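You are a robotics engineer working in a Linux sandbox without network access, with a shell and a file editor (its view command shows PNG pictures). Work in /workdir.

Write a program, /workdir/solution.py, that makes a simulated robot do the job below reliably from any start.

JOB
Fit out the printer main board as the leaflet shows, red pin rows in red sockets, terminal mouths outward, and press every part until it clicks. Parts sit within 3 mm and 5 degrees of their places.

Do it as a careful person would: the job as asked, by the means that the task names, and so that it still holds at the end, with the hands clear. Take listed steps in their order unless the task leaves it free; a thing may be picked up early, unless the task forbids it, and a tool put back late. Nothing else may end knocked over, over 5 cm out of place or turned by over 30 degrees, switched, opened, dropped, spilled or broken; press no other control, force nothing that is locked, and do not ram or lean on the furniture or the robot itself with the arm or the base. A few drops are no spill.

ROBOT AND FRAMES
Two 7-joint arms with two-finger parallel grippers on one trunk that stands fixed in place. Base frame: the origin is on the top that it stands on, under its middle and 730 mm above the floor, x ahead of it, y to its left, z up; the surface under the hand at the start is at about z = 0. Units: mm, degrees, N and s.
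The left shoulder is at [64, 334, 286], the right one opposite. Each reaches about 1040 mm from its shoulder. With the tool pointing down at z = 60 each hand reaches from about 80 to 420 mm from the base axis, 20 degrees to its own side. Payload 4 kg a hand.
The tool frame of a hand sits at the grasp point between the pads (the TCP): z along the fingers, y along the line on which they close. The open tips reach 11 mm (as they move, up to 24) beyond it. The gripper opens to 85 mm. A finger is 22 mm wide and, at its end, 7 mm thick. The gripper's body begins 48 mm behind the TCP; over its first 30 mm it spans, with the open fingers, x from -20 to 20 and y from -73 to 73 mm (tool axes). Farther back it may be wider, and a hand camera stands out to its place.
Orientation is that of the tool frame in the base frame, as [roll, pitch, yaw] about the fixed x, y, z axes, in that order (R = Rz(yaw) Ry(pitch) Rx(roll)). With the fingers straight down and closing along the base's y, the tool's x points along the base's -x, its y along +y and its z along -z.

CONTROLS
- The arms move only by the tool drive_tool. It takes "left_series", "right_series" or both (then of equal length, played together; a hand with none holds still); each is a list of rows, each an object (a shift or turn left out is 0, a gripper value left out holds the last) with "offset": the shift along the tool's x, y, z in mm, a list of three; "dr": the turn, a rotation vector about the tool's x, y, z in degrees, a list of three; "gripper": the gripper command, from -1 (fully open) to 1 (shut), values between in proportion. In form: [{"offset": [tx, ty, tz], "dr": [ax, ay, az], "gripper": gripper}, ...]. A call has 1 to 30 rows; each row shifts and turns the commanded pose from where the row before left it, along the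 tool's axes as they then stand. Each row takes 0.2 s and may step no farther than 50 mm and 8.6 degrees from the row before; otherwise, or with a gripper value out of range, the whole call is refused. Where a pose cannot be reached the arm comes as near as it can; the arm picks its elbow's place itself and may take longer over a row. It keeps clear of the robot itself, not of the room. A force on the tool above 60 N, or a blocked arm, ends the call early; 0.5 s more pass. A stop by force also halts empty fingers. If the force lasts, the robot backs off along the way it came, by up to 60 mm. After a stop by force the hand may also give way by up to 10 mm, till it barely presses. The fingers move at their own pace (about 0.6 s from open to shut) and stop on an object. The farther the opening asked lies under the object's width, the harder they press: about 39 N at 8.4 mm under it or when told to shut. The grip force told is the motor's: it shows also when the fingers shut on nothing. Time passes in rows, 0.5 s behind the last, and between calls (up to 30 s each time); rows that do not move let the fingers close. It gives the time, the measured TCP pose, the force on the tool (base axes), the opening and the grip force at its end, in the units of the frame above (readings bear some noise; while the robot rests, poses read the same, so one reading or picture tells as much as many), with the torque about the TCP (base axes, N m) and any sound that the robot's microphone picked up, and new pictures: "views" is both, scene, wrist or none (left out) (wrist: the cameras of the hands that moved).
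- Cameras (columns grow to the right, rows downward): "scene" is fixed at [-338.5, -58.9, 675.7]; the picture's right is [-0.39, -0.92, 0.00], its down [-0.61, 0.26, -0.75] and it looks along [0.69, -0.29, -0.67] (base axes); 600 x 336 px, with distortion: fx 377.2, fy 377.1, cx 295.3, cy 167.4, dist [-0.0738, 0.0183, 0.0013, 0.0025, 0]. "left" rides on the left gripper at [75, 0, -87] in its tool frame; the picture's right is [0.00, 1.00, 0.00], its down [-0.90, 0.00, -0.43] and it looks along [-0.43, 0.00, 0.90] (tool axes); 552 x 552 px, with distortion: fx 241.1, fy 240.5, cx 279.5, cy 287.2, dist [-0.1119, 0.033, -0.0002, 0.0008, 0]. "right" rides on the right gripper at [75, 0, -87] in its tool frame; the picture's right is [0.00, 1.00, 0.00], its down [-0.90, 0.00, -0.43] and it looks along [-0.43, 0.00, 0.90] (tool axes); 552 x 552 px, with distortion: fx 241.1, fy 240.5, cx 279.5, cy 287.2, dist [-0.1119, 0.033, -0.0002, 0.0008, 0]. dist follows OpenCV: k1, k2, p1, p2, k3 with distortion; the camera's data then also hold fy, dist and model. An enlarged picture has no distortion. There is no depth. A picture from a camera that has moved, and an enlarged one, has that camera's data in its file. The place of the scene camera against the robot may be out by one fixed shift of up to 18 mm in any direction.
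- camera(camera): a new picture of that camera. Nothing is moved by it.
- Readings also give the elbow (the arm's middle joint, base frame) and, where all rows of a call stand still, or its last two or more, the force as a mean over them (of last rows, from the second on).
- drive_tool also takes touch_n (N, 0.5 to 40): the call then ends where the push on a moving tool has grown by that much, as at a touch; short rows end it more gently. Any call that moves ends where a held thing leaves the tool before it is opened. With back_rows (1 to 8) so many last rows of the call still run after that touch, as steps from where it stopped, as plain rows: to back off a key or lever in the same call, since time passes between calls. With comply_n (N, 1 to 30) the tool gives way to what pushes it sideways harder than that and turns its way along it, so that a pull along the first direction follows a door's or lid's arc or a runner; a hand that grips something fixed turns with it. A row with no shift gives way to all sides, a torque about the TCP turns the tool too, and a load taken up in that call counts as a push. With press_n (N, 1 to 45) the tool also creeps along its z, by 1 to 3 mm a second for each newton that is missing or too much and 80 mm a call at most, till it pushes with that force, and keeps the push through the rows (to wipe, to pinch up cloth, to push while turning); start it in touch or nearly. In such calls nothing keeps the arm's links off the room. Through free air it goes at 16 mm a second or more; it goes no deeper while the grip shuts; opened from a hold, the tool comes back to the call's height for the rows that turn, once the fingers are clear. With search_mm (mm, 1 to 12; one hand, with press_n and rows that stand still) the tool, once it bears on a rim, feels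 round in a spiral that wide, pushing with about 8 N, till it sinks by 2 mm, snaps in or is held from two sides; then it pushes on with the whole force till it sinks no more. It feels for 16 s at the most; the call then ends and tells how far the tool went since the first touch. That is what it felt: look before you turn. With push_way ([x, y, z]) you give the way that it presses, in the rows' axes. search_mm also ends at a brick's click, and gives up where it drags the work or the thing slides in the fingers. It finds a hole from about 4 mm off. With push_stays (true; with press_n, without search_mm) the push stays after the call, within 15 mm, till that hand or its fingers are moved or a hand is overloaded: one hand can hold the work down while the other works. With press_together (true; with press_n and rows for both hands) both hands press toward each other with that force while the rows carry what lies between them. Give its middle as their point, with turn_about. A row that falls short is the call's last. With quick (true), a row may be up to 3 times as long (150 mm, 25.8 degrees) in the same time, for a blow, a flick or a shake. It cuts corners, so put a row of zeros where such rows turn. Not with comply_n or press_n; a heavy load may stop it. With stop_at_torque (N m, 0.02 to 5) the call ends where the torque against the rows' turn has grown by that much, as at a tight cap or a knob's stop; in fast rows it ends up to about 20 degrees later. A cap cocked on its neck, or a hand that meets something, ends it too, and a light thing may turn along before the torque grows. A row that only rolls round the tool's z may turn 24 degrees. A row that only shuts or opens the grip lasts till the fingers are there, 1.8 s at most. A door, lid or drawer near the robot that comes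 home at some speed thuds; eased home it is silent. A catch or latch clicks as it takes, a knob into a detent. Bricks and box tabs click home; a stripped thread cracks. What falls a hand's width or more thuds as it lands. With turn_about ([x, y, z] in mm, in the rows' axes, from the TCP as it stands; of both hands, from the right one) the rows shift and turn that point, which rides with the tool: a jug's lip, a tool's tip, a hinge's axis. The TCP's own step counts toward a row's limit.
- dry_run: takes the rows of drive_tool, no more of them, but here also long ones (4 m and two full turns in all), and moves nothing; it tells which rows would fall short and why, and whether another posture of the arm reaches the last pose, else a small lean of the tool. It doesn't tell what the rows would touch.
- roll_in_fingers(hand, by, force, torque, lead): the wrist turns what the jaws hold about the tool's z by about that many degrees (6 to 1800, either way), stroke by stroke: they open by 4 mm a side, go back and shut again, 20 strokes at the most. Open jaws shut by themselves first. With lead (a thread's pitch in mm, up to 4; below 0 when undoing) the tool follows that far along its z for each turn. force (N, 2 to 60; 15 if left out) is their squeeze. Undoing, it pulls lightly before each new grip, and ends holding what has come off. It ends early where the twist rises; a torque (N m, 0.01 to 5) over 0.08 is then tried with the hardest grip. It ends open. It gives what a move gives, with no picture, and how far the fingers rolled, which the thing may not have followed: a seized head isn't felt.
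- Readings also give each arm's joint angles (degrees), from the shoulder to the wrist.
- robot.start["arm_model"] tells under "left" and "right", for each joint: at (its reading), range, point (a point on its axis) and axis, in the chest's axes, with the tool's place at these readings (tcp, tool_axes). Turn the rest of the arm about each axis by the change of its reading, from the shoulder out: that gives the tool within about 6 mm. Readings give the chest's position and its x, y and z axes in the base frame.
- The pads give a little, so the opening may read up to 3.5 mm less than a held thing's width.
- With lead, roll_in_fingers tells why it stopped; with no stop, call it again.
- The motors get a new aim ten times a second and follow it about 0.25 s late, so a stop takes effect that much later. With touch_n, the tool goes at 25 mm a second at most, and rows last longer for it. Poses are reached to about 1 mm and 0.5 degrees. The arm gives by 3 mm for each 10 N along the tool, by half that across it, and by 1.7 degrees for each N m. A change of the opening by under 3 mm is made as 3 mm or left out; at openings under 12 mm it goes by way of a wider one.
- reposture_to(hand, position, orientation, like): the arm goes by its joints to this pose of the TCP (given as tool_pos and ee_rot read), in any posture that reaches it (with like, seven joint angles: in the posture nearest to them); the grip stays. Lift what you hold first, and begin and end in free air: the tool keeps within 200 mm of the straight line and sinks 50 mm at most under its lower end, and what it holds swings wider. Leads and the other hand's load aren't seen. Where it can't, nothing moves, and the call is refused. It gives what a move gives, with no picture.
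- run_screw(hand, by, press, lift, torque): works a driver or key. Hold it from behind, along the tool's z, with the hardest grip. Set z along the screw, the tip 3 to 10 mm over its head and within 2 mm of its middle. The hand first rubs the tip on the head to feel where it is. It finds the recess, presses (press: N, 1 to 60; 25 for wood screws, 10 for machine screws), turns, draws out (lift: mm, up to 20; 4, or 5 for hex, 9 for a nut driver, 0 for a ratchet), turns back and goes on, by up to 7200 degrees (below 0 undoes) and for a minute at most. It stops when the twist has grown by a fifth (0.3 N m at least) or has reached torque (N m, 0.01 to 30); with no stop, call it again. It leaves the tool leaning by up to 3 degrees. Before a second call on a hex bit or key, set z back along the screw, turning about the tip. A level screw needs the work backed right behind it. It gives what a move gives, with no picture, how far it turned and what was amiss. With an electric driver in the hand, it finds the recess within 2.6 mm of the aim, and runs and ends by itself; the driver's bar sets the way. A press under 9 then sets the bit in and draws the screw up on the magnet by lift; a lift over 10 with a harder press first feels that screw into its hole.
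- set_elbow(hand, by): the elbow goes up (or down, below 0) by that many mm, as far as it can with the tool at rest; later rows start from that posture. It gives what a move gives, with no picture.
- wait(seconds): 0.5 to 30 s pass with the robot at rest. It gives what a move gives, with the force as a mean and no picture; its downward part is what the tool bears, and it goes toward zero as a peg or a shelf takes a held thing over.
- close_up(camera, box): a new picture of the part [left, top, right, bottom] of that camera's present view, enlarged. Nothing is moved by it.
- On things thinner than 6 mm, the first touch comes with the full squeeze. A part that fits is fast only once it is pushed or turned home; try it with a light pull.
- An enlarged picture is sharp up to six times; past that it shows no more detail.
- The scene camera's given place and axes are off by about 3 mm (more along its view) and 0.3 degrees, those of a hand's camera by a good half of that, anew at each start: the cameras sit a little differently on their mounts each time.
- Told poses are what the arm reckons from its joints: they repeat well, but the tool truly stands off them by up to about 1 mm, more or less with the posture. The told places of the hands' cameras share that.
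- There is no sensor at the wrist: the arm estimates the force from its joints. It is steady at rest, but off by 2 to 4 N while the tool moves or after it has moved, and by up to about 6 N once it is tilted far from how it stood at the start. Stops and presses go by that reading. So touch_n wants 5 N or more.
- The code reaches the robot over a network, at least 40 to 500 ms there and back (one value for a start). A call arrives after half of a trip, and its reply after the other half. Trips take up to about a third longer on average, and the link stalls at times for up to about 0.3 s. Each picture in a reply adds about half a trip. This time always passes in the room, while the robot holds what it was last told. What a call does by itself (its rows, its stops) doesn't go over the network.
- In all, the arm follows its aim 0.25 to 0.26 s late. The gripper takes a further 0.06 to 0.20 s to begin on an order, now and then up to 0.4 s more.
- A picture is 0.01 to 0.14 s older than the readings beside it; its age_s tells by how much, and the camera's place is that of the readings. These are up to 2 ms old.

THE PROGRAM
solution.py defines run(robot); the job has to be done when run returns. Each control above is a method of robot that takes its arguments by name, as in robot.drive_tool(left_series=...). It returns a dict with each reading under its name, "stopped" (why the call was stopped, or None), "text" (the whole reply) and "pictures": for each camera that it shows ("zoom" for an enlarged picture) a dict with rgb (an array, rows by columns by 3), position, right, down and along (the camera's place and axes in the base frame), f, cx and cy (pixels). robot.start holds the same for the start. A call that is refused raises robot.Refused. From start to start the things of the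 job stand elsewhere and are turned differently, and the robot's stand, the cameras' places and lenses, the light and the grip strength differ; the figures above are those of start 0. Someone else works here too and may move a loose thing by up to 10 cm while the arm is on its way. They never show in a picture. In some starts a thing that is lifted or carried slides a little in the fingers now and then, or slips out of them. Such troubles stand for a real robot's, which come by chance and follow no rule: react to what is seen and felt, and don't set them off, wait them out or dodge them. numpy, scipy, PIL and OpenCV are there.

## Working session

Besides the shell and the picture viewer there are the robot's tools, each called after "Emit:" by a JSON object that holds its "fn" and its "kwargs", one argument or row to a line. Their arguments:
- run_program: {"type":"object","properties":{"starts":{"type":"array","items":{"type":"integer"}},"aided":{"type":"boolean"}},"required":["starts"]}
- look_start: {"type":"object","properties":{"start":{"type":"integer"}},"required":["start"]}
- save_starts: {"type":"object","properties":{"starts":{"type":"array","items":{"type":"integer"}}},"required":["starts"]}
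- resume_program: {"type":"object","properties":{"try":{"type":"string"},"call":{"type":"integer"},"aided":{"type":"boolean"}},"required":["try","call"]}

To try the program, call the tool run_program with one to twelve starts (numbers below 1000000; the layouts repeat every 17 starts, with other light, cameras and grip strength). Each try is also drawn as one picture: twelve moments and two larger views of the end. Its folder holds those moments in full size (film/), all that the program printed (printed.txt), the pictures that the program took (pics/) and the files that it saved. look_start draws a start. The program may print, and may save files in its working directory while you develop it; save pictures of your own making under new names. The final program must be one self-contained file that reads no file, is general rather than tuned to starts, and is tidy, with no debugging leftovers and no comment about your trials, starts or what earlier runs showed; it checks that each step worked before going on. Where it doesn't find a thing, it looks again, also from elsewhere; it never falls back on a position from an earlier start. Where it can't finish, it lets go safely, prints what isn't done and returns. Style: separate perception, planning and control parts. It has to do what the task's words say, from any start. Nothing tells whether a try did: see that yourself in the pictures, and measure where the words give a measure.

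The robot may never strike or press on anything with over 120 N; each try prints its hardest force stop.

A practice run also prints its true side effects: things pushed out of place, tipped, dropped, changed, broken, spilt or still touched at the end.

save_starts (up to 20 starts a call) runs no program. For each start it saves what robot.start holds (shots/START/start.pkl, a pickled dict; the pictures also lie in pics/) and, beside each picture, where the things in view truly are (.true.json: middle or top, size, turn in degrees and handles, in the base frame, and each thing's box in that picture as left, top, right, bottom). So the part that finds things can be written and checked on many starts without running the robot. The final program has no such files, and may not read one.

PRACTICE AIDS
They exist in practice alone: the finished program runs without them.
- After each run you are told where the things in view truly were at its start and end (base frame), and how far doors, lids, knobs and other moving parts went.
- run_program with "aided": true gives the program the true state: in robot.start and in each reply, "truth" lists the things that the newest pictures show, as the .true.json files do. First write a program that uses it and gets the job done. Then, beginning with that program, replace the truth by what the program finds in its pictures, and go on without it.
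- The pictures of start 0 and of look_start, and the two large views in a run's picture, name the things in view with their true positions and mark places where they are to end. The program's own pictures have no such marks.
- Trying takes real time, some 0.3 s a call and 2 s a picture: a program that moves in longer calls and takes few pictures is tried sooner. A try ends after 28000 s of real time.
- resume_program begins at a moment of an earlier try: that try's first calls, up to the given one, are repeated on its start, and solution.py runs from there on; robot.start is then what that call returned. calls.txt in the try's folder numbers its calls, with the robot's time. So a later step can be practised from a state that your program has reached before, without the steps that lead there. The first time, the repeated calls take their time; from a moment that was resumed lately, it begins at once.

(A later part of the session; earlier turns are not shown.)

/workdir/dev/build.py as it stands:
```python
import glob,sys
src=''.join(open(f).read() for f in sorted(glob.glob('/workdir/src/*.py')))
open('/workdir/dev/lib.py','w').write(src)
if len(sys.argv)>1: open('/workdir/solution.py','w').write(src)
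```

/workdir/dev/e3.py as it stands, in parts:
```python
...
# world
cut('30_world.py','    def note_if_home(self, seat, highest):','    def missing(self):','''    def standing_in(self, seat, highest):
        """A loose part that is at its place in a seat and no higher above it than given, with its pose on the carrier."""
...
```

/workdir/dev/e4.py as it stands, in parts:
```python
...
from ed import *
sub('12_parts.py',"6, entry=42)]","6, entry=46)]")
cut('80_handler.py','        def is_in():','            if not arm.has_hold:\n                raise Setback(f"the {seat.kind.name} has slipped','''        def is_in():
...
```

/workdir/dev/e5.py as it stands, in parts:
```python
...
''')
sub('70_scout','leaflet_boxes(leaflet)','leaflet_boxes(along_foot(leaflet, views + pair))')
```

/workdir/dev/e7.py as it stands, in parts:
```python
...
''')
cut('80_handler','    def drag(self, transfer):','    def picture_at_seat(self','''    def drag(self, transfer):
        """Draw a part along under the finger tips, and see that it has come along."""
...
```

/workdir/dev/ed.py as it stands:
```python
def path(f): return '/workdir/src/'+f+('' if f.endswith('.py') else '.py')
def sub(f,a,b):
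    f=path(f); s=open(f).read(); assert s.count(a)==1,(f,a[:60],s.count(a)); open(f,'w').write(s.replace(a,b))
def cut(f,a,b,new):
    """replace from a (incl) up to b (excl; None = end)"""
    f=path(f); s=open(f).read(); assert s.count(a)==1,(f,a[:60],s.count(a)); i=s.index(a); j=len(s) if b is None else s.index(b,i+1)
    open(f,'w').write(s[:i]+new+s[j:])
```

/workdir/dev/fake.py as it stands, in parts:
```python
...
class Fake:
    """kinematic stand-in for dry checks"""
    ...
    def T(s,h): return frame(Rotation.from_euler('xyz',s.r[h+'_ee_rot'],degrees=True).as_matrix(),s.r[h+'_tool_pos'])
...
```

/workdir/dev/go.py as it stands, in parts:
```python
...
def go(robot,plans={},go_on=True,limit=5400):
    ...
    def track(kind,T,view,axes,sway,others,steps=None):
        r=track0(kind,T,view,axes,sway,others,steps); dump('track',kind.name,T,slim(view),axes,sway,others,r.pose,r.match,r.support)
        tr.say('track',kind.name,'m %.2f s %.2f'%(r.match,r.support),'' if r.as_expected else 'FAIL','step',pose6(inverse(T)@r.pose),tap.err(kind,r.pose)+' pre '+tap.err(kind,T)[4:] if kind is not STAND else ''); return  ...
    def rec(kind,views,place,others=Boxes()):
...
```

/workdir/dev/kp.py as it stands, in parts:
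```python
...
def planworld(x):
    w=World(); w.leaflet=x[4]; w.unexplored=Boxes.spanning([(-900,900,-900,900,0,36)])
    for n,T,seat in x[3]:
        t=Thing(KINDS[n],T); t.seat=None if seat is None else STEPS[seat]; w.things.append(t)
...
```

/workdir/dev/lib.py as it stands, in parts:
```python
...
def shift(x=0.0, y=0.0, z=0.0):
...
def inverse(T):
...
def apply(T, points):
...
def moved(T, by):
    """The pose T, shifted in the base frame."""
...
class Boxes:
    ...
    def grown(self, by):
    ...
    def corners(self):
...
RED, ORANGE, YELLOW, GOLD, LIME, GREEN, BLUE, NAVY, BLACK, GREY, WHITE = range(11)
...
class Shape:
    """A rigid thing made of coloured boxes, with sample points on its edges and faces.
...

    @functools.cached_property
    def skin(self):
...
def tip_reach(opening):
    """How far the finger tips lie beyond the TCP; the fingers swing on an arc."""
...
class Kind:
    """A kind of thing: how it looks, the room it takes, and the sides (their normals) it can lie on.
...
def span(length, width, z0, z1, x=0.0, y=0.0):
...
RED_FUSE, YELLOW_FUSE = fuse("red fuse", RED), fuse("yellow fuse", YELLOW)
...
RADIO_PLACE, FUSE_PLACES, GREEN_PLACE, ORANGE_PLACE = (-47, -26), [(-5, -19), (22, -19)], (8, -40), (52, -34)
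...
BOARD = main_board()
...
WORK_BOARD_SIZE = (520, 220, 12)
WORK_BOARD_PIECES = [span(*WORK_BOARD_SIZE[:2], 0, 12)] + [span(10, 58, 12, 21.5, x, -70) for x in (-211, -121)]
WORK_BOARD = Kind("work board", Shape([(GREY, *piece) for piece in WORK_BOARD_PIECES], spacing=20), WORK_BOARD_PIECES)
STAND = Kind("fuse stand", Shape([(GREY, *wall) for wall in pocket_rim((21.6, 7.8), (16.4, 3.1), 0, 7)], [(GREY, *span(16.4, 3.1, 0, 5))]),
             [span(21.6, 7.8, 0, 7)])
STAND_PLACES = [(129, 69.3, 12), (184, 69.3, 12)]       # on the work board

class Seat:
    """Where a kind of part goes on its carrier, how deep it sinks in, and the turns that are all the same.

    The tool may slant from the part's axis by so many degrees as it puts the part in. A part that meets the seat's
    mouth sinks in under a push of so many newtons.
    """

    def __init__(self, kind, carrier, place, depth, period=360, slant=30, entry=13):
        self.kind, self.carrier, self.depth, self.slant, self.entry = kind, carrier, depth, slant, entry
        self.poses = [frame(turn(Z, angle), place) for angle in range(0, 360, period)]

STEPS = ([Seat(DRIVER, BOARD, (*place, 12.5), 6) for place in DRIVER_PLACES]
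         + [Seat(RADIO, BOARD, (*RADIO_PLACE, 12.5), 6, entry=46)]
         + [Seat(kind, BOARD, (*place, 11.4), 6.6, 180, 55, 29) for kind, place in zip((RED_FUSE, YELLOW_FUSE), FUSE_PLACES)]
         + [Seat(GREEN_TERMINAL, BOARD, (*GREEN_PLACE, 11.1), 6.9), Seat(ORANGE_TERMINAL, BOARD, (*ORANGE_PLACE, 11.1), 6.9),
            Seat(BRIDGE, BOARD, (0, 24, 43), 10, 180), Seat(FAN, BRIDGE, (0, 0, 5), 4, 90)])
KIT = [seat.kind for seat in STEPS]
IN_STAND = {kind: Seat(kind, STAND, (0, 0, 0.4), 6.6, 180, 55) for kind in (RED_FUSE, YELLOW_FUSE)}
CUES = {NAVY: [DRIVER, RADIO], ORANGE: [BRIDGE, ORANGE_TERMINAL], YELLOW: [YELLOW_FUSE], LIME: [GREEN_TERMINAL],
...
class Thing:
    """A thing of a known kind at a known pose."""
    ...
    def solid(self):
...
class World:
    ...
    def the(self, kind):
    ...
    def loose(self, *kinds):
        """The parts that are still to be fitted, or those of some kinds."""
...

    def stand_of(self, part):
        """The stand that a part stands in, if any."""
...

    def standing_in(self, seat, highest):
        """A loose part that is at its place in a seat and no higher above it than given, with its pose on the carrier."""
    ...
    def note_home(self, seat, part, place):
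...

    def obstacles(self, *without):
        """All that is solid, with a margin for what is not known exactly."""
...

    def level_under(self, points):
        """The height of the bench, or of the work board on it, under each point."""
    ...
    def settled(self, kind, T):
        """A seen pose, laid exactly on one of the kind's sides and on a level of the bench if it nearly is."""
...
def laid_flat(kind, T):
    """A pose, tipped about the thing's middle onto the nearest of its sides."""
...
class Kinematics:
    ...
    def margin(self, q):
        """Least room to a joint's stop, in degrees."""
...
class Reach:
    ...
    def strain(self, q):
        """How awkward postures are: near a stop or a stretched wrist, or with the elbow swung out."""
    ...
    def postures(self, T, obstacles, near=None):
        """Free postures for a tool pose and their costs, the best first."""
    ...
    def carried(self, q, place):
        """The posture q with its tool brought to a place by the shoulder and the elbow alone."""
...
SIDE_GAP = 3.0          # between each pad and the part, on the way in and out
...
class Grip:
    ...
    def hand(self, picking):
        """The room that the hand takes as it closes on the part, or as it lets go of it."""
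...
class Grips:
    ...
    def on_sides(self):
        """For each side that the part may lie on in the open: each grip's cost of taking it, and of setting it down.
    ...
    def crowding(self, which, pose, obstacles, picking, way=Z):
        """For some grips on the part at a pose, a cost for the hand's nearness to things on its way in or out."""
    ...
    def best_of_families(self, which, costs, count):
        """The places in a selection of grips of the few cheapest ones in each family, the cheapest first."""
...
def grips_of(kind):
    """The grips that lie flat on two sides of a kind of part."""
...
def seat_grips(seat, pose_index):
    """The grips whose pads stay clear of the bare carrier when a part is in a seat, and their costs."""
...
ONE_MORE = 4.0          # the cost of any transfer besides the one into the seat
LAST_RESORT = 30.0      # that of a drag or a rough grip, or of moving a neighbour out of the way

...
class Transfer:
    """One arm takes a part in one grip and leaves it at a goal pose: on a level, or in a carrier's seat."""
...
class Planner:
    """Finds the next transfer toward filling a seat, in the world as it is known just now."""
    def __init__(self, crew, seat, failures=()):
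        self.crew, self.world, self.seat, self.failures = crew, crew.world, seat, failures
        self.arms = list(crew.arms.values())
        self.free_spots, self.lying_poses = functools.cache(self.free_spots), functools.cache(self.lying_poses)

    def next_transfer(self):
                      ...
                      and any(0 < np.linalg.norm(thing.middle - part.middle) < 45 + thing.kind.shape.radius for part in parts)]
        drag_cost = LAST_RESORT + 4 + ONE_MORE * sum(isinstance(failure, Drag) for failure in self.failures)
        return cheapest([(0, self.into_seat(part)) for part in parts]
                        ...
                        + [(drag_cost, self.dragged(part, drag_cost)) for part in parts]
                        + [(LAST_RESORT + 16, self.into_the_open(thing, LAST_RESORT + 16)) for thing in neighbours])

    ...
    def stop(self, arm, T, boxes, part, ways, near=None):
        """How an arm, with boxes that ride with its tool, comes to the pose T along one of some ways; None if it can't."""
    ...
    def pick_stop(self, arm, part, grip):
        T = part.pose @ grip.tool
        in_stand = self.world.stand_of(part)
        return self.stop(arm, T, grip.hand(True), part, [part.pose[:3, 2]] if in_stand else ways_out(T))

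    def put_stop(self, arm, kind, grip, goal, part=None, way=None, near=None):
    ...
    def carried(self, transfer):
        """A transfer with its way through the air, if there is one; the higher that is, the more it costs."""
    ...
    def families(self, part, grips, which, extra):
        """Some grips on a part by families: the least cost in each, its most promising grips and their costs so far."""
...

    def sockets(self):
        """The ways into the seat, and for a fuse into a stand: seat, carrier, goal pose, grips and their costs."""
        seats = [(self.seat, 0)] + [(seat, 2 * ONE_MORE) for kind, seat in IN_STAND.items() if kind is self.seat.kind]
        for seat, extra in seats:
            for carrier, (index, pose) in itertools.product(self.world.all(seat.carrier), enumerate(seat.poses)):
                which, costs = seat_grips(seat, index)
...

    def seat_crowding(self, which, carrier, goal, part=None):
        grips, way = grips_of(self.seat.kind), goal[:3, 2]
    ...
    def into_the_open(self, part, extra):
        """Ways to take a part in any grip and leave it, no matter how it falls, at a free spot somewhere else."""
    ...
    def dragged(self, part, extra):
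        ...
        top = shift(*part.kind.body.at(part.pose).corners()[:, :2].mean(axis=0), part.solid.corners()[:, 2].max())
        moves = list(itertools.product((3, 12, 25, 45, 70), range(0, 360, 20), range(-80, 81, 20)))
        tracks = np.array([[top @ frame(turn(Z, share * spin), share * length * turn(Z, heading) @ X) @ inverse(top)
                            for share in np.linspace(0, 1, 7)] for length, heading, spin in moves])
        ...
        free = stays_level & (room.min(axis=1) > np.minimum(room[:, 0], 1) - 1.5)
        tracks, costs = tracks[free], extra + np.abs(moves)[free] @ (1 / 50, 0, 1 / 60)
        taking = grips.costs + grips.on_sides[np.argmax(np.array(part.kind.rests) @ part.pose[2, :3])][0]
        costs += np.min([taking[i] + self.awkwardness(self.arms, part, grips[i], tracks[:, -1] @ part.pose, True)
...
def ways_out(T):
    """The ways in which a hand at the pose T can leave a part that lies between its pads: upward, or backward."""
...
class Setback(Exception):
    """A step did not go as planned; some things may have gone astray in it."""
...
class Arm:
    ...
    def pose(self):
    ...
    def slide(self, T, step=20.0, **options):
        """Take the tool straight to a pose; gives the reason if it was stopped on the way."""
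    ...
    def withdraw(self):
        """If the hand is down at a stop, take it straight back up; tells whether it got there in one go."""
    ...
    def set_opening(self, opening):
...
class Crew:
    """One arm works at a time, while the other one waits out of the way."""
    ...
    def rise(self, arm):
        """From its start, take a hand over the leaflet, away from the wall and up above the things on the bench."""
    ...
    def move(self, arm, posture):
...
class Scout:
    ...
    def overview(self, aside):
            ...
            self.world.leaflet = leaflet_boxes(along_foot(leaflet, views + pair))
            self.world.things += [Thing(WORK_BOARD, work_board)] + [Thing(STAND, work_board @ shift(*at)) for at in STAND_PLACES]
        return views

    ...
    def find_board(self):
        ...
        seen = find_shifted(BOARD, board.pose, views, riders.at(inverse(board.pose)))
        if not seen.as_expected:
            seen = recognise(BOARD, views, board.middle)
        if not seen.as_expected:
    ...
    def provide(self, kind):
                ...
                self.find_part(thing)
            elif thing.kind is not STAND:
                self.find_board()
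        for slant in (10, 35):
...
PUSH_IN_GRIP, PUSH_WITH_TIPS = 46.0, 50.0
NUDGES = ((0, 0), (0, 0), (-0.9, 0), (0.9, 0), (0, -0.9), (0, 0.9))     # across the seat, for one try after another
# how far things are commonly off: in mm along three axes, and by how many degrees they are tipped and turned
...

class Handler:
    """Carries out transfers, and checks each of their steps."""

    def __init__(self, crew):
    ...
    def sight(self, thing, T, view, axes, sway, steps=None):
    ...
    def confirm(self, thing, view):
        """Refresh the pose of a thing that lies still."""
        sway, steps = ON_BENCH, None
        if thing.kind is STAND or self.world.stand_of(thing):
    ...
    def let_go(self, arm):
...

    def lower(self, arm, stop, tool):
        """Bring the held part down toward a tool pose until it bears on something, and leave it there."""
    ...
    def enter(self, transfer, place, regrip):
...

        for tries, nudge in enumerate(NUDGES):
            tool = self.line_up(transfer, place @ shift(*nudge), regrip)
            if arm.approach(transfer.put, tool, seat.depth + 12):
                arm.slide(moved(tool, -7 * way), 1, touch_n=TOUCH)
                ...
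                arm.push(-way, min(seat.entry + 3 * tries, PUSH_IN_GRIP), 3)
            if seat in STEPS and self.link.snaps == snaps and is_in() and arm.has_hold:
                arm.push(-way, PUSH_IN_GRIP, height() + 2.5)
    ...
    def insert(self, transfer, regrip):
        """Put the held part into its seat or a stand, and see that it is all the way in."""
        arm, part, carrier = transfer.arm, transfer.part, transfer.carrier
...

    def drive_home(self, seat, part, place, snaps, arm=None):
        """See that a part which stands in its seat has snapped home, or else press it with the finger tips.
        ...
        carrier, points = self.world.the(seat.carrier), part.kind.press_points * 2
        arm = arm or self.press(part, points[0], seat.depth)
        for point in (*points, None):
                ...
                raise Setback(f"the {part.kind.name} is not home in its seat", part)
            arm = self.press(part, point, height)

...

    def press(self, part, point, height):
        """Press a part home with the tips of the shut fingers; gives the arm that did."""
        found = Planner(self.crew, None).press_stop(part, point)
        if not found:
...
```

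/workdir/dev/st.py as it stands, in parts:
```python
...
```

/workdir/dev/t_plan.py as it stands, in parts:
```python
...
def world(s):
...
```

```bash
cd /workdir && export OMP_NUM_THREADS=1 && cp -r src dev/src_bak6 && cd dev && cat > e9.py <<'E'
from ed import *
# stands become plain pieces of the work board
cut('12_parts','WORK_BOARD_PIECES =','WORK_BOARD = Kind','''WORK_BOARD_PIECES = [span(*WORK_BOARD_SIZE[:2], 0, 12)] + [span(10, 58, 12, 21.5, x, -70) for x in (-211, -121)]
FUSE_STANDS = [span(21.6, 7.8, 12, 19.5, x, 69.3) for x in (129, 184)]
''')
cut('12_parts','WORK_BOARD = Kind','\n\nclass Seat','''WORK_BOARD = Kind("work board", Shape([(GREY, *piece) for piece in WORK_BOARD_PIECES], spacing=20), WORK_BOARD_PIECES + FUSE_STANDS)
''')
cut('12_parts','IN_STAND =','CUES =','')
sub('12_parts','''    mouth sinks in under a push of so many newtons.
''','''    mouth sinks in under a push of so many newtons. A tight seat has a neighbour toward -x that leaves just room for a pad.
''')
sub('12_parts','''slant=30, entry=13):
        self.kind, self.carrier, self.depth, self.slant, self.entry = kind, carrier, depth, slant, entry
''','''slant=30, entry=13, tight=False):
        self.kind, self.carrier, self.depth, self.slant, self.entry, self.tight = kind, carrier, depth, slant, entry, tight
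''')
sub('12_parts','''         + [Seat(kind, BOARD, (*place, 11.4), 6.6, 180, 55, 29) for kind, place in zip((RED_FUSE, YELLOW_FUSE), FUSE_PLACES)]
''','''         + [Seat(RED_FUSE, BOARD, (*FUSE_PLACES[0], 11.4), 6.6, 180, 55, 29),
            Seat(YELLOW_FUSE, BOARD, (*FUSE_PLACES[1], 11.4), 6.6, 180, 55, 29, tight=True)]
''')
cut('30_world','    def stand_of','    def standing_in','')
cut('30_world','    def obstacles','    def level_under','''    def margin(self, thing):
        """What is added to a thing for all that is not known exactly; none can be spared between the two fuses."""
        if thing.seat and thing.kind is RED_FUSE and self.loose(YELLOW_FUSE):
            return -SIDE_GAP - 0.5, 0.8, 0.8
        return (1.5, 1.5, 0) if thing.kind is WORK_BOARD else 0.8

    def obstacles(self, *without):
        return sum((thing.solid.grown(self.margin(thing)) for thing in self.things if thing not in without), self.room + self.leaflet)

''')
sub('55_plan','''        in_stand = self.world.stand_of(part)
        return self.stop(arm, T, grip.hand(True), part, [part.pose[:3, 2]] if in_stand else ways_out(T))
''','''        return self.stop(arm, T, grip.hand(True), part, ways_out(T))
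''')
cut('55_plan','    def sockets','    def seat_crowding','''    def sockets(self):
        """The ways into the seat: the part's pose in it, the grips that can put it there and their costs."""
        return [(self.carrier.pose @ pose, *seat_grips(self.seat, index)) for index, pose in enumerate(self.seat.poses)]

''')
cut('55_plan','    def seat_crowding','    @functools.cached_property','''    def seat_crowding(self, which, goal, part=None):
        grips, way = grips_of(self.seat.kind), goal[:3, 2]
        return (grips.crowding(which, goal, self.obstacles(part, self.carrier), False, way)
                + grips.crowding(which, goal, self.carrier.solid, False, way) / 4)

    def into_seat(self, part):
        grips = grips_of(part.kind)

        def by_family(which, costs, goal):
            costs = costs + grips.crowding(which, part.pose, self.obstacles(part), True) + self.seat_crowding(which, goal, part)
            for arm in self.arms:
                yield costs.min(), by_arm(arm, grips[which[costs.argmin()]], costs.min(), goal)

        def by_arm(arm, grip, cost, goal):
            pick = self.pick_stop(arm, part, grip)
            put = pick and self.put_stop(arm, part.kind, grip, goal, part, goal[:3, 2], pick.posture)
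            if put:
                transfer = Transfer(arm, part, grip, pick, put, goal, cost, self.seat, self.carrier)
                yield transfer.cost, self.carried(transfer)

        for goal, allowed, extra in self.sockets():
            for least, which, costs in self.families(part, grips, allowed, extra):
                yield least + 1.5, by_family(which, costs, goal)

    def last_steps(self, taking):
        """The best grips into the seat, given each grip's cost of taking the part: cost, grip and arms."""
        grips, options, steps = grips_of(self.seat.kind), [], []
        for goal, which, costs in self.sockets():
            costs = costs + grips.costs[which] + taking[which]
            few = grips.best_of_families(which, costs, 12)
            which, costs = which[few], costs[few] + self.seat_crowding(which[few], goal)
            options += [(costs[i], grips[which[i]], goal) for i in grips.best_of_families(which, costs, 1)]
        for cost, grip, goal in sorted(options, key=lambda option: option[0]):
            if steps and cost > min(step[0] for step in steps) + 1.5:
                break
            puts = [(arm, self.put_stop(arm, self.seat.kind, grip, goal, way=goal[:3, 2])) for arm in self.arms]
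            steps += [(cost + put.cost, grip, [arm]) for arm, put in puts if put]
        return steps

''')
sub('55_plan','''        self.arms = list(crew.arms.values())
''','''        self.arms, self.carrier = list(crew.arms.values()), self.world.the(seat.carrier)
''')
sub('55_plan','''drag_cost = LAST_RESORT + 4 + ONE_MORE *''','''drag_cost = 2 * LAST_RESORT + ONE_MORE *''')
sub('55_plan','''[(LAST_RESORT + 16, self.into_the_open(thing, LAST_RESORT + 16)) for''','''[(2.4 * LAST_RESORT, self.into_the_open(thing, 2.4 * LAST_RESORT)) for''')
sub('55_plan','''LAST_RESORT = 30.0      # that of a drag or a rough grip, or of moving a neighbour out of the way''','''LAST_RESORT = 30.0      # that of a rough grip; a drag, or moving a neighbour out of the way, costs yet more''')
sub('55_plan','''        moves = list(itertools.product((3, 12, 25, 45, 70), range(0, 360, 20), range(-80, 81, 20)))
''','''        moves = [move for move in itertools.product((3, 12, 25, 45, 70), range(0, 360, 20), range(-80, 81, 20)) if move[0] > 3 or move[2]]
''')
sub('55_plan','''extra + np.abs(moves)[free] @ (1 / 50, 0, 1 / 60)
''','''extra + np.abs(moves)[free] @ (1 / 50, 0, 1 / 60) + np.maximum(2 - room[free], 0).mean(axis=1)
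''')
sub('70_scout','''            self.world.things += [Thing(WORK_BOARD, work_board)] + [Thing(STAND, work_board @ shift(*at)) for at in STAND_PLACES]
''','''            self.world.things.append(Thing(WORK_BOARD, work_board))
''')
sub('70_scout','''            elif thing.kind is not STAND:
''','''            else:
''')
cut('80_handler','NUDGES =','\n\nclass Handler','''TIGHT_GAP = 1.3         # by which each pad backs off from a part in a tight seat
NUDGES = ((0, 0), (0, 0), (-0.9, 0), (0.9, 0), (0, -0.9), (0, 0.9))     # along the pads and across, for one try after another
# how far things are commonly off: in mm along three axes, and by how many degrees they are tipped and turned
ON_BENCH, IN_FINGERS, IN_SEAT = (2, 2, 0.6, 1, 4), (0.6, 1.2, 0.5, 1, 1), (0.3, 0.3, 5, 2, 1)
''')
cut('80_handler','        sway, steps = ON_BENCH, None','        if not seen.as_expected:\n            raise Setback(f"the {thing.kind.name} is not where','''        expected = self.world.settled(thing.kind, thing.pose) if thing in self.world.loose() else thing.pose
        seen = self.sight(thing, expected, view, np.eye(3), ON_BENCH)
''')
sub('80_handler','''    def lower(self, arm, stop, tool):''','''    def slip_out(self, arm, width, aside):
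        """Let go of a part in a tight seat: the fingers barely open, and move aside from the neighbour before they rise."""
        arm.held.pose, arm.held = arm.pose @ arm.hold, None
        arm.set_opening(width + 2 * TIGHT_GAP)
        arm.slide(moved(arm.aim, TIGHT_GAP / 2 * aside))
        arm.withdraw()
        arm.set_opening(width + 3 * SIDE_GAP)

    def lower(self, arm, stop, tool):''')
sub('80_handler','''        for tries, nudge in enumerate(NUDGES):
            tool = self.line_up(transfer, place @ shift(*nudge), regrip)
''','''        across = transfer.grip.hold[1, :3]
        for tries, nudge in enumerate(NUDGES):
            tool = self.line_up(transfer, place @ shift(*np.dot(nudge, (np.cross(Z, across), across))), regrip)
''')
sub('80_handler','if seat in STEPS and self.link.snaps == snaps and is_in()','if self.link.snaps == snaps and is_in()')
cut('80_handler','        """Put the held part into its seat or a stand','    def drive_home','''        """Put the held part into its seat, and see that it is all the way in."""
        arm, carrier = transfer.arm, transfer.carrier
        place, snaps = inverse(carrier.pose) @ transfer.goal, self.link.snaps
        self.enter(transfer, place, regrip)
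        if transfer.seat.tight:
            self.slip_out(arm, transfer.grip.width, carrier.pose[:3, 0])
        else:
            self.let_go(arm)
        self.drive_home(transfer.seat, transfer.part, place, snaps, arm)

''')
sub('80_handler','''        arm = arm or self.press(part, points[0], seat.depth)''','''        arm = arm or self.press(seat, part, points[0], seat.depth)''')
sub('80_handler','''            arm = self.press(part, point, height)''','''            arm = self.press(seat, part, point, height)''')
sub('80_handler','def press(self, part, point, height):','def press(self, seat, part, point, height):')
sub('80_handler','Planner(self.crew, None).press_stop','Planner(self.crew, seat).press_stop')
E
python3 e9.py && python3 build.py 2>/dev/null || (cd .. && python3 dev/build.py)
sed -i "/w.things+=\[Thing(STAND/d" t_plan.py; sed -i "s/ if kind is not STAND else ''//" go.py; sed -i "/^KINDS\['fuse stand'\]/d; s/^    for n,T,seat in x\[3\]:/    for n,T,seat in [y for y in x[3] if y[0] in KINDS]:/" kp.py
cat > t34.py <<'E'
from t_plan import *
for s in map(int,sys.argv[1:]):
    w=world(s); c=Crew(Fake(s),w)
    for seat in STEPS[:6]:
        for p in w.loose(seat.kind)[:1]: w.note_home(seat,p,seat.poses[0])
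    for seat in STEPS[6:8]:
        out=[]
        for k in range(5):
            t=Planner(c,seat).next_transfer()
            if not t: out.append('NONE'); break
            g=grips_of(seat.kind); tip=apply(t.grip.tool,[(x,0,tip_reach(t.grip.width)) for x in (-11,11)])[:,1:]
            out.append(desc(t)+(' tip %s'%tip.round(1).tolist() if t.seat else ''))
            if t.seat: w.note_home(seat,t.part,seat.poses[0]); break
            t.part.pose=w.settled(t.part.kind,laid_flat(t.part.kind,t.goal))
        print(s,seat.kind.name,' | '.join(out),flush=True)
E
timeout 500 python3 t34.py 0 1 3 5
```

```text
0 red fuse t87 l w19 s38 49>-38 board c15.9 tip [[-1.8, 15.7], [15.6, 2.3]]
0 yellow fuse t87 l w19 s82 4>-2 [228  77] c26.9 | t87 l w19 s82 4>-2 [228  77] c26.4 | t87 l w19 s82 4>-2 [228  77] c26.4 | t87 r w19 s30 57>-30 board c17.2 tip [[-2.3, 18.0], [16.8, 7.0]]
1 red fuse t87 r w19 s82 -4>2 [573  28] c25.2 | t87 r w19 s23 64>-23 board c12.8 tip [[-1.8, 14.0], [18.6, 5.6]]
1 yellow fuse t87 r w19 s82 4>-2 [589 -40] c27.1 | t87 l w19 s30 57>-30 board c16.9 tip [[-2.3, 18.0], [16.8, 7.0]]
3 red fuse t87 l w19 s82 -4>2 [227  89] c25.1 | t87 l w19 s30 57>-30 board c13.5 tip [[2.0, 14.5], [-17.0, 3.5]]
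3 yellow fuse t87 l w19 s98 -11>-11 [498  10] c34.2 | t87 r w19 s30 57>-30 board c17.3 tip [[-2.3, 18.0], [16.8, 7.0]]
5 red fuse t87 r w19 s30 57>-30 board c13.6 tip [[2.0, 14.5], [-17.0, 3.5]]
5 yellow fuse t87 r w19 s30 57>-30 board c17.4 tip [[-2.3, 18.0], [16.8, 7.0]]
```

```bash
cd /workdir/dev && export OMP_NUM_THREADS=1 && python3 - <<'E'
from ed import *
sub('30_world','return -SIDE_GAP - 0.5, 0.8, 0.8','return -SIDE_GAP - 0.5, -1.0, -1.5')
E
cd .. && python3 dev/build.py; cd dev; (timeout 550 python3 t34.py 0 1 2 3 4 5 6 7 8 > a.txt &  timeout 550 python3 t34.py 9 10 11 12 13 14 15 16 > b.txt; wait); cat a.txt b.txt; cat ../src/45_motion.py
```

```text
0 red fuse t87 l w19 s38 49>-38 board c15.9 tip [[-1.8, 15.7], [15.6, 2.3]]
0 yellow fuse t87 l w19 s82 4>-2 [228  77] c26.0 | t87 r w19 s23 64>-23 board c14.4 tip [[-1.8, 14.0], [18.6, 5.6]]
1 red fuse t87 r w19 s82 -4>2 [573  28] c25.2 | t87 r w19 s23 64>-23 board c12.8 tip [[-1.8, 14.0], [18.6, 5.6]]
1 yellow fuse t87 r w19 s82 4>-2 [559  10] c26.2 | t87 r w19 s23 64>-23 board c13.7 tip [[-1.8, 14.0], [18.6, 5.6]]
2 red fuse t87 r w19 s82 -4>2 [556   8] c25.4 | t87 r w19 s30 57>-30 board c13.5 tip [[2.0, 14.5], [-17.0, 3.5]]
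2 yellow fuse t87 l DRAG 25mm 0deg w0 s93 -18>-18 [ 431 -150] c68.1 | t87 r w19 s30 57>-30 board c14.3 tip [[-2.1, 14.4], [17.0, 3.4]]
3 red fuse t87 l w19 s82 -4>2 [227  89] c25.1 | t87 l w19 s30 57>-30 board c13.5 tip [[2.0, 14.5], [-17.0, 3.5]]
3 yellow fuse t87 l w19 s98 -11>-11 [458 -70] c33.2 | t87 r w19 s23 64>-22 board c13.6 tip [[-1.8, 14.0], [18.6, 5.6]]
4 red fuse t87 r DRAG 45mm 0deg w0 s87 -0>-0 [494 124] c66.0 | t87 r w19 s82 4>-2 [543   5] c25.5 | t87 r w19 s23 64>-23 board c12.8 tip [[-1.8, 14.0], [18.6, 5.6]]
4 yellow fuse t87 r w19 s30 57>-30 board c14.2 tip [[-2.1, 14.4], [17.0, 3.4]]
5 red fuse t87 r w19 s30 57>-30 board c13.6 tip [[2.0, 14.5], [-17.0, 3.5]]
5 yellow fuse t87 r w19 s30 57>-30 board c14.0 tip [[-2.1, 14.4], [17.0, 3.4]]
6 red fuse t87 r w19 s82 4>-2 [574  26] c25.6 | t87 r w19 s23 64>-23 board c12.8 tip [[-1.8, 14.0], [18.6, 5.6]]
6 yellow fuse t87 l w19 s82 4>-2 [229  75] c26.7 | t87 r w19 s38 -49>38 board c16.8 tip [[-15.7, 2.4], [1.8, 15.8]]
7 red fuse t87 r w19 s82 -4>2 [583  -9] c26.0 | t87 l w19 s30 57>-30 board c13.3 tip [[2.0, 14.5], [-17.0, 3.5]]
7 yellow fuse t87 r w19 s38 49>-38 board c16.0 tip [[-1.8, 15.7], [15.6, 2.3]]
8 red fuse t87 r w19 s82 -4>2 [573  24] c25.3 | t87 r w19 s23 64>-22 board c12.8 tip [[-1.8, 14.0], [18.6, 5.6]]
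8 yellow fuse t87 l w19 s82 4>-2 [225  12] c26.4 | t87 l w19 s23 64>-22 board c13.4 tip [[-1.8, 14.0], [18.6, 5.6]]
9 red fuse t87 r w19 s30 57>-30 board c13.6 tip [[2.0, 14.5], [-17.0, 3.5]]
9 yellow fuse t87 r w19 s120 -33>-27 [559 -71] c32.0 | t87 r w19 s23 64>-22 board c13.5 tip [[-1.8, 14.0], [18.6, 5.6]]
10 red fuse t87 r w19 s82 4>-2 [573   7] c25.8 | t87 r w19 s23 64>-23 board c12.8 tip [[-1.8, 14.0], [18.6, 5.6]]
10 yellow fuse t87 r w19 s30 57>-30 board c13.9 tip [[-2.1, 14.4], [17.0, 3.4]]
11 red fuse t87 l DRAG 12mm 0deg w0 s91 -18>-18 [311 -46] c66.0 | t87 l DRAG 12mm 0deg w0 s91 -18>-18 [316 -35] c66.0 | t87 l DRAG 12mm 0deg w0 s91 -18>-18 [311 -46] c66.0 | t87 l DRAG 12mm 0deg w0 s91 -18>-18 [316 -35] c66.0 | t87 l DRAG 12mm 0deg w0 s91 -18>-18 [311 -46] c66.0
11 yellow fuse t87 l DRAG 25mm 0deg w0 s84 -18>-18 [ 423 -153] c66.2 | t87 l DRAG 3mm 20deg w0 s75 -32>-32 [ 419 -154] c67.0 | t87 l DRAG 3mm 20deg w0 s60 -32>-32 [ 415 -154] c66.9 | t87 l DRAG 12mm 0deg w0 s73 -18>-18 [ 420 -143] c65.7 | t87 l DRAG 12mm 0deg w0 s73 -18>-18 [ 415 -154] c65.7
12 red fuse t87 r w19 s82 4>-2 [573   4] c26.3 | t87 r w19 s23 64>-23 board c12.8 tip [[-1.8, 14.0], [18.6, 5.6]]
12 yellow fuse t87 r w19 s30 57>-30 board c13.9 tip [[-2.1, 14.4], [17.0, 3.4]]
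13 red fuse t87 l w19 s90 -3>3 [389 -38] c27.4 | t87 l w19 s38 49>-31 board c15.8 tip [[-1.8, 15.7], [15.6, 2.3]]
13 yellow fuse t87 l w19 s82 4>-2 [390  22] c26.6 | t87 r w19 s30 57>-23 board c14.7 tip [[-2.1, 14.4], [17.0, 3.4]]
14 red fuse t87 r w19 s82 -4>2 [587  24] c25.5 | t87 r w19 s23 64>-22 board c12.4 tip [[-1.8, 14.0], [18.6, 5.6]]
14 yellow fuse t87 l w19 s82 4>-2 [242  55] c26.2 | t87 r w19 s30 57>-30 board c13.8 tip [[-2.1, 14.4], [17.0, 3.4]]
15 red fuse t87 l DRAG 12mm 30deg w0 s87 -0>-0 [436 117] c72.4 | t87 l DRAG 3mm 40deg w0 s87 -0>-0 [424 113] c67.5 | t87 l w19 s90 -3>3 [182  31] c26.3 | t87 l w19 s23 64>-22 board c12.1 tip [[-1.8, 14.0], [18.6, 5.6]]
15 yellow fuse t87 r w19 s23 64>-22 board c13.7 tip [[-1.8, 14.0], [18.6, 5.6]]
16 red fuse t87 r ROUGH tl0 w20 s87 0>0 [582   9] c35.6 | t87 r ROUGH tl0 w20 s87 0>0 [582 -71] c35.4 | t87 r ROUGH tl0 w20 s87 0>0 [582   9] c35.4 | t87 r ROUGH tl0 w20 s87 0>0 [582 -71] c35.4 | t87 r ROUGH tl0 w20 s87 0>0 [582   9] c35.4
16 yellow fuse t87 l ROUGH tl0 w20 s87 0>0 [319  51] c35.3 | t87 l ROUGH tl0 w20 s87 0>0 [256  12] c35.2 | t87 l ROUGH tl0 w20 s87 0>0 [172  17] c35.3 | t87 l ROUGH tl0 w20 s87 0>0 [252  17] c35.2 | t87 l ROUGH tl0 w20 s87 0>0 [172  17] c35.2
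# ======================================================================
# Planning: collision-free postures and paths
# ======================================================================

TWISTS = np.radians(np.arange(-160, 161, 10.0))
TRAVEL_MARGIN = 8.0
# ways to try: their height, into how many pieces they are cut, and how many detours may be tried
LOW_WAYS = (0, 1, 0), (90, 4, 0), (120, 4, 0), (120, 8, 40), (180, 6, 60)
ALL_WAYS = LOW_WAYS + ((340, 4, 100), (500, 2, 150))


def joint_travel(qa, qb):
    """A cost for going from one posture to another."""
    change = np.abs(qa - qb)
    return change.max(axis=-1) / 3 + change[..., :6].sum(axis=-1) / 5


class Reach:
    """Which postures of one arm are free, and paths between them."""

    def __init__(self, kinematics):
        self.kin = kinematics
        x, y, z = kinematics.shoulder
        self.base = Boxes.column(x, y, 53, 0, z - 110) + Boxes.column(x, y, 66, z - 110, z + 55)
        self.random = np.random.default_rng(0)

    def links(self, q):
        """Balls along the upper arm and the forearm, their radii, and the tool poses."""
        elbow, wrist, T = self.kin.forward(q)
        up, fore = np.array([0.2, 0.4, 0.6, 0.8, 1.0]), np.array([0.25, 0.5, 0.75, 1.0])
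        shoulder = self.kin.shoulder
        balls = np.concatenate([shoulder + up[:, None] * (elbow - shoulder)[:, None],
                                elbow[:, None] + fore[:, None] * (wrist - elbow)[:, None]], axis=1)
        return balls, np.array([62, 58, 58, 62, 72, 60, 52, 50, 60.0]), T

    def limbs(self, q):
        """Boxes around the arm without its hand, at one posture."""
        (elbow,), (wrist,), _ = self.kin.forward(q)
        return sum((Boxes((a + b) / 2, aligning(Z, b - a), (75, 75, np.linalg.norm(b - a) / 2 + 70))
                    for a, b in ((self.kin.shoulder, elbow), (elbow, wrist))), self.base)

    def body(self, q):
        """The whole arm at one posture, as an obstacle for the other one."""
        return self.limbs(q) + hand_boxes(FULL_OPENING).at(self.kin.forward(q)[2]).grown(20)

    def slack(self, q, obstacles):
        """How much more room than they need the links have from the obstacles, and the hand from its own arm."""
        balls, radii, T = self.links(q)
        room = obstacles.distances(balls).min(axis=1).reshape(len(q), -1) - radii
        own = self.base.distances(balls[:, 6:]).min(axis=1).reshape(len(q), -1) - radii[6:]
        hand = HAND_BALLS[:, :3] @ T[:, :3, :3].transpose(0, 2, 1) + T[:, None, :3, 3]
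        fold = (np.linalg.norm(hand[:, :, None] - balls[:, None, :4], axis=3)
                - HAND_BALLS[:, 3, None] - radii[:4]).min(axis=(1, 2))
        return np.minimum(np.minimum(room.min(axis=1), own.min(axis=1)) - TRAVEL_MARGIN, fold - 5)

    def strain(self, q):
        """How awkward postures are: near a stop or a stretched wrist, or with the elbow swung out."""
        elbow, wrist, _ = self.kin.forward(q)
        line = unit(wrist - self.kin.shoulder)
        out = elbow - self.kin.shoulder
        out = unit(out - line * np.sum(out * line, axis=1, keepdims=True))
        up = unit(Z - line * line[:, 2:])
        swing = np.degrees(np.arccos(np.clip(np.sum(out * up, axis=1), -1, 1)))
        d = np.degrees(np.abs(q))
        return ((swing / 35) ** 2 + (np.maximum(25 - self.kin.margin(q), 0) / 14) ** 2
                + (np.maximum(25 - d[:, 5], 0) / 9) ** 2 + (np.maximum(30 - d[:, 3], 0) / 10) ** 2
                + (np.maximum(d[:, 2] - 90, 0) / 70) ** 2)

    def solutions(self, T, twists):
        """For each of a stack of tool poses, some postures and their strains, which are endless if they are of no use."""
        q = self.kin.backward(T, twists)
        usable = (self.kin.margin(q) > 4) & (np.abs(q[..., 5]) > np.radians(10)) & (q[..., 3] > np.radians(16))
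        strains = np.full(usable.shape, np.inf)
        strains[usable] = self.strain(q[usable])
        return q, np.where(strains < 7, strains, np.inf)

    def least_strains(self, T):
        """Roughly, the least strain with which each of a stack of tool poses is reached."""
        return self.solutions(T, TWISTS[4:-4:3])[1].min(axis=1)

    def postures(self, T, obstacles, near=None):
        """Free postures for a tool pose and their costs, the best first."""
        q, cost = self.solutions(T, TWISTS)
        q, cost = q[np.isfinite(cost)], cost[np.isfinite(cost)]
        if len(q):
            free = self.slack(q, obstacles) > 0
            q, cost = q[free], cost[free]
        if near is not None:
            cost = cost + joint_travel(q, near)
        order = np.argsort(cost)
        return q[order], cost[order]

    def follow(self, q, T):
        """The posture that a short straight move from q to the pose T ends in, or None."""
        found = self.kin.backward(T, q[2] + np.radians([0, -4, 4, -8, 8]))[0]
        found = found[(self.kin.margin(found) > 3) & (found[:, 3] > np.radians(10))]
        if not len(found):
            return None
        best = found[np.argmin(np.abs(found - q).sum(axis=1))]
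        return best if np.abs(best - q).max() < np.radians(45) else None

    def swing_clear(self, qa, qb, obstacles, hand, ceiling):
        """Whether the arm may go from one posture to another straight by its joints, its tool under a ceiling."""
        count = int(np.degrees(np.abs(qb - qa).max()) / 2) + 2
        q = qa + np.linspace(0, 1, count)[1:, None] * (qb - qa)
        T = self.kin.forward(np.vstack([qa, q]))[2]
        p = T[:, :3, 3]
        chord = unit(p[-1] - p[0])
        along = np.clip((p - p[0]) @ chord, 0, np.linalg.norm(p[-1] - p[0]))
        if (np.linalg.norm(p - p[0] - along[:, None] * chord, axis=1).max() > 120 or p[:, 2].max() > ceiling
                or p[:, 2].min() < min(p[0, 2], p[-1, 2]) - 25 or T[:, 2, 2].max() > 0.1):
            return False
        solid = obstacles + self.base
        first = hand.at(T[0]).clearances(solid, TRAVEL_MARGIN + 1).min()
        needed = np.minimum(TRAVEL_MARGIN, first - 0.5 + np.linalg.norm(p[1:] - p[0], axis=1) * 0.1)
        least_slack = min(0, self.slack(qa[None], obstacles)[0] - 0.5)
        for some in (slice(None, None, 4), slice(None)):
            room = hand.at(T[1:][some]).clearances(solid, TRAVEL_MARGIN + 1).reshape(-1, len(hand)).min(axis=1)
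            if (room < needed[some]).any() or self.slack(q[some], obstacles).min() < least_slack:
                return False
        return True

    def carried(self, q, place):
        """The posture q with its tool brought to a place by the shoulder and the elbow alone."""
        steps = np.eye(7)[[0, 1, 3]] * 0.01
        for _ in range(6):
            p = self.kin.forward(np.vstack([q, q + steps]))[2][:, :3, 3]
            q = q + np.clip(np.linalg.lstsq((p[1:] - p[0]).T, place - p[0], rcond=0.02)[0], -30, 30) @ steps
            q = np.clip(q, self.kin.limits[:, 0] + 0.08, self.kin.limits[:, 1] - 0.08)
        return q

    def via(self, qa, qb, share, height, obstacles, stray=0.0):
        """A free posture a share of the way from qa to qb, with the tool at a height on the straight line, or None.

        It may stray from that at random.
        """
        q = qa + share * (qb - qa) + self.random.normal(0, 0.5 * stray, 7)
        Ta, Tb, T = self.kin.forward(np.array([qa, qb, q]))[2]
        line = Ta + share * (Tb - Ta)
        place = (*(line[:2, 3] + self.random.normal(0, 120 * stray, 2)), max(line[2, 3], height))
        axis = line[:3, 2] - self.random.uniform(0, 2 * stray) * Z
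        found = np.vstack([self.carried(q, place), self.postures(frame(aligning(T[:3, 2], axis) @ T[:3, :3], place), obstacles)[0]])
        slack = self.slack(found, obstacles)
        costs = joint_travel(found, q) + np.maximum(15 - slack, 0) / 25 + 0.25 * (np.arange(len(found)) == 0)
        costs[(slack < 0) | (np.abs(found[:, 5]) < np.radians(7))] = np.inf
        return found[costs.argmin()] if np.isfinite(costs.min()) else None

    def path(self, qa, qb, obstacles, hand, ways=ALL_WAYS):
        """Postures to pass on the way from qa to qb, as low as may be; None if there is no way."""
        def clear(a, b):
            return self.swing_clear(a, b, obstacles, hand, top + 50)

        ends = self.kin.forward(np.array([qa, qb]))[2][:, 2, 3]
        for height, pieces, tries in ways:
            top = max(height, *ends)
            vias = [self.via(qa, qb, share, height, obstacles) for share in np.linspace(0, 1, pieces + 1) if height]
            way = [qa, *(q for q in vias if q is not None), qb]
            if not all(map(clear, way, way[1:])):
                strays = (self.via(qa, qb, self.random.uniform(), self.random.uniform(max(height - 200, 90), top + 20),
                                   obstacles, self.random.uniform(0.1, 1)) for _ in range(tries))
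                way = tries and way_through(qa, qb, itertools.chain(vias, strays), clear)
            if way:
                return shortened(way, clear)
        return None


def way_through(qa, qb, postures, clear):
    """Grow a tree of clear moves from each end toward one posture after another, until the two meet."""
    trees = [[[qa]], [[qb]]]
    for goal in (q for q in postures if q is not None):
        arrived = []
        for tree, free in zip(trees, (clear, lambda a, b: clear(b, a))):
            nearest = sorted(tree, key=lambda branch: np.linalg.norm(branch[-1] - goal))[:3]
            branch = next((branch for branch in nearest if free(branch[-1], goal)), None)
            if branch:
                tree.append(branch + [goal])
                arrived.append(tree[-1])
        if len(arrived) == 2:
            return arrived[0] + arrived[1][-2::-1]
    return None


def shortened(way, clear):
    """A way without its first posture, and without those that can be passed by."""
    kept, i = [], 0
    while i < len(way) - 1:
        i = next((j for j in range(len(way) - 1, i + 1, -1) if clear(way[i], way[j])), i + 1)
        kept.append(way[i])
    return kept
```

```bash
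cd /workdir/dev && export OMP_NUM_THREADS=1 && cat > t35.py <<'E'
from t_plan import *
for s in map(int,sys.argv[1:]):
    w=world(s); c=Crew(Fake(s),w)
    for seat in STEPS[:6]:
        for p in w.loose(seat.kind)[:1]: w.note_home(seat,p,seat.poses[0])
    B=inverse(BENCH)@w.the(BOARD).pose; print(s,'board',B[:3,3].round(),np.degrees(np.arctan2(B[1,0],B[0,0])).round(), 'leaflet',apply(inverse(BENCH),w.leaflet.corners().reshape(-1,3)).min(axis=0).round(),apply(inverse(BENCH),w.leaflet.corners().reshape(-1,3)).max(axis=0).round())
    seat=STEPS[6]; P=Planner(c,seat); g=grips_of(seat.kind); taking=g.on_sides[0][0]
    for goal,which,costs in P.sockets():
        costs=costs+g.costs[which]+taking[which]; few=g.best_of_families(which,costs,12); which,costs=which[few],costs[few]
        cr=P.seat_crowding(which,goal)
        for i in g.best_of_families(which,costs,1):
            fam=g.families[which]==g.families[which[i]]; j=np.nonzero(fam)[0][np.argmin((costs+cr)[fam])]
            gr=g[which[j]]; T=goal@gr.tool; d=inverse(BENCH)[:3,:3]@-T[:3,2]
            res=[]
            for a in P.arms:
                n=len(a.reach.postures(T,c.obstacles(a))[0]); st=P.put_stop(a,seat.kind,gr,goal,way=goal[:3,2]); res.append((n,st and round(st.cost,1)))
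            print('  w%.0f slant %.0f lean %.0f back v %.2f cost %.1f crowd %.1f'%(gr.width,g.slants[which[j]],lean(T),d[1],costs[j],cr[j]),res)
E
python3 t35.py 16 11 5
```

```text
16 board [ 442. -150.    7.] 179.0 leaflet [160. 147. -22.] [604. 351. 271.]
  w19 slant 22 lean -30 back v -0.50 cost 15.0 crowd 0.7 [(0, None), (0, None)]
  w19 slant 30 lean -37 back v -0.61 cost 15.1 crowd 0.7 [(0, None), (0, None)]
  w19 slant 38 lean -45 back v -0.70 cost 16.2 crowd 0.8 [(0, None), (0, None)]
  w19 slant 45 lean 52 back v -0.79 cost 18.0 crowd inf [(0, None), (49, np.float64(0.7))]
  w19 slant 45 lean -52 back v -0.79 cost 18.0 crowd inf [(0, None), (49, np.float64(0.7))]
11 board [335.  60.  12.] 177.0 leaflet [175. 153. -22.] [619. 356. 271.]
  w19 slant 22 lean -23 back v -0.38 cost 15.0 crowd 0.7 [(0, None), (0, None)]
  w19 slant 30 lean -30 back v -0.50 cost 15.1 crowd 0.9 [(0, None), (0, None)]
  w19 slant 38 lean -38 back v -0.61 cost 16.2 crowd inf [(0, None), (0, None)]
  w19 slant 45 lean 45 back v -0.71 cost 18.0 crowd inf [(0, None), (0, None)]
  w19 slant 45 lean -45 back v -0.71 cost 18.0 crowd inf [(0, None), (0, None)]
5 board [362.  10.  12.] -0.0 leaflet [130. 143. -22.] [580. 369. 271.]
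  w19 slant 22 lean -22 back v 0.38 cost 15.0 crowd 0.7 [(42, np.float64(0.0)), (45, np.float64(0.1))]
  w19 slant 30 lean -30 back v 0.50 cost 15.1 crowd 0.9 [(40, np.float64(0.0)), (40, np.float64(0.0))]
  w19 slant 38 lean -37 back v 0.61 cost 16.2 crowd 1.3 [(40, np.float64(0.0)), (37, np.float64(0.0))]
  w19 slant 45 lean 45 back v 0.71 cost 18.0 crowd inf [(0, None), (0, None)]
  w19 slant 45 lean -45 back v 0.71 cost 18.0 crowd inf [(0, None), (0, None)]
```

```bash
cd /workdir/dev && export OMP_NUM_THREADS=1 && cat ../src/40_kin.py | head -72 && cat > t36.py <<'E'
from t_plan import *
np.set_printoptions(precision=1,suppress=True,linewidth=170)
for s in map(int,sys.argv[1:]):
    w=world(s); c=Crew(Fake(s),w); seat=STEPS[6]; P=Planner(c,seat); g=grips_of(seat.kind); taking=g.on_sides[0][0]
    print(np.degrees(P.arms[0].reach.kin.limits).T)
    for goal,which,costs in P.sockets():
        costs=costs+g.costs[which]+taking[which]
        for i in g.best_of_families(which,costs,1)[:2]:
            T=goal@g[which[i]].tool
            for a in P.arms:
                q=a.reach.kin.backward(T,TWISTS)[0]; m=a.reach.kin.margin(q); ok=np.isfinite(m)&(m>0); q,m=q[ok],m[ok]
                st=a.reach.strain(q) if len(q) else []
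                print(s,a.name,'lean %.0f'%lean(T),len(q),[(np.degrees(q[k]).round().astype(int).tolist(),round(m[k]),round(st[k],1)) for k in np.argsort(st)[:2]])
E
python3 t36.py 16 11
```

```text
# ======================================================================
# Planning: kinematics
# ======================================================================

class Kinematics:
    """Closed-form kinematics of one arm, built from the robot's own description of it."""

    def __init__(self, model, chest):
        points = np.array(model["point"] + [model["tcp"]], float)
        axes = unit(model["axis"])
        tool = np.array(model["tool_axes"], float).T
        for i, reading in enumerate(model["at"]):
            R = turn(axes[i], -reading)
            points[i + 1:] = (points[i + 1:] - points[i]) @ R.T + points[i]
            axes[i + 1:] = axes[i + 1:] @ R.T
            tool = R @ tool
        self.sign = np.round(axes.sum(axis=1))
        self.limits = np.radians(model["range"])
        self.shoulder = np.array([points[0, 0], points[0, 1], points[1, 2]]) + chest
        self.upper = points[3, 2] - points[1, 2]
        self.fore = points[5, 2] - points[3, 2]
        self.hand = points[7, 2] - points[5, 2]
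        self.side_upper = points[2, 1] - points[0, 1]
        self.side_fore = points[6, 1] - points[2, 1]
        self.mount = np.round(tool)

    def forward(self, q):
        """Elbow, wrist and tool pose for a stack of postures (radians)."""
        a = np.atleast_2d(q) * self.sign
        R = turns(2, a[:, 0]) @ turns(1, a[:, 1])
        elbow = self.shoulder + R @ np.array([0, self.side_upper, self.upper])
        R = R @ turns(2, a[:, 2]) @ turns(1, a[:, 3])
        wrist = elbow + R @ np.array([0, self.side_fore, self.fore])
        R = R @ turns(2, a[:, 4]) @ turns(1, a[:, 5]) @ turns(2, a[:, 6]) @ self.mount
        T = np.tile(np.eye(4), (len(a), 1, 1))
        T[:, :3, :3], T[:, :3, 3] = R, wrist + R[:, :, 2] * self.hand
        return elbow, wrist, T

    def backward(self, T, twists):
        """For each of a stack of tool poses, the postures that reach it with these twists of the upper arm, or NaN."""
        T = np.reshape(T, (-1, 1, 4, 4))
        x, y, z = np.moveaxis(T[..., :3, 3] - T[..., :3, 2] * self.hand - self.shoulder, -1, 0)
        a3 = np.tile(np.repeat(np.asarray(twists, float) * self.sign[2], 4), (len(T), 1))
        back = np.tile([1, 1, -1, -1], len(twists))
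        flip = np.tile([1, -1, 1, -1], len(twists))
        c3, s3 = np.cos(a3), np.sin(a3)
        d1, d2, L1, L2 = self.side_upper, self.side_fore, self.upper, self.fore
        A, B = 2 * L1 * L2, 2 * d1 * L2 * s3
        C = x ** 2 + y ** 2 + z ** 2 - L1 ** 2 - L2 ** 2 - d1 ** 2 - d2 ** 2 - 2 * d1 * d2 * c3
        with np.errstate(invalid="ignore"):
            a4 = np.arctan2(B, A) + np.arccos(C / np.hypot(A, B))
            wx = L2 * np.sin(a4) * c3 - d2 * s3
            wy = L2 * np.sin(a4) * s3 + d2 * c3 + d1
            wz = L1 + L2 * np.cos(a4)
            out = back * np.sqrt(x ** 2 + y ** 2 - wy ** 2)
        a2 = np.arctan2(out, z) - np.arctan2(wx, wz)
        a1 = np.arctan2(y, x) - np.arctan2(wy, out)
        R = turns(2, a1) @ turns(1, a2) @ turns(2, a3) @ turns(1, a4)
        M = R.swapaxes(-1, -2) @ (T[..., :3, :3] @ self.mount.T)
        a6 = flip * np.arccos(np.clip(M[..., 2, 2], -1, 1))
        a5 = np.arctan2(flip * M[..., 1, 2], flip * M[..., 0, 2])
        a7 = np.arctan2(flip * M[..., 2, 1], -flip * M[..., 2, 0])
        return (np.stack([a1, a2, a3, a4, a5, a6, a7], axis=-1) * self.sign + np.pi) % (2 * np.pi) - np.pi

    def margin(self, q):
        """Least room to a joint's stop, in degrees."""
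        room = np.minimum(q - self.limits[:, 0], self.limits[:, 1] - q)
        return np.degrees(np.nan_to_num(room, nan=-1.0).min(axis=-1))


[[-175. -126. -175.    2. -175. -117. -175.]
 [ 175.  126.  175.  145.  175.  117.  175.]]
16 left lean -30 0 []
16 right lean -30 0 []
16 left lean -37 0 []
16 right lean -37 0 []
[[-175. -126. -175.    2. -175. -117. -175.]
 [ 175.  126.  175.  145.  175.  117.  175.]]
11 left lean -23 84 [([77, 58, 0, 64, 21, 71, 51], 46, np.float64(0.0)), ([82, 58, 10, 64, 12, 69, 57], 48, np.float64(0.0))]
11 right lean -23 0 []
11 left lean -30 80 [([80, 62, 0, 58, 25, 78, 48], 39, np.float64(0.0)), ([84, 62, 10, 59, 17, 76, 53], 41, np.float64(0.0))]
11 right lean -30 0 []
```

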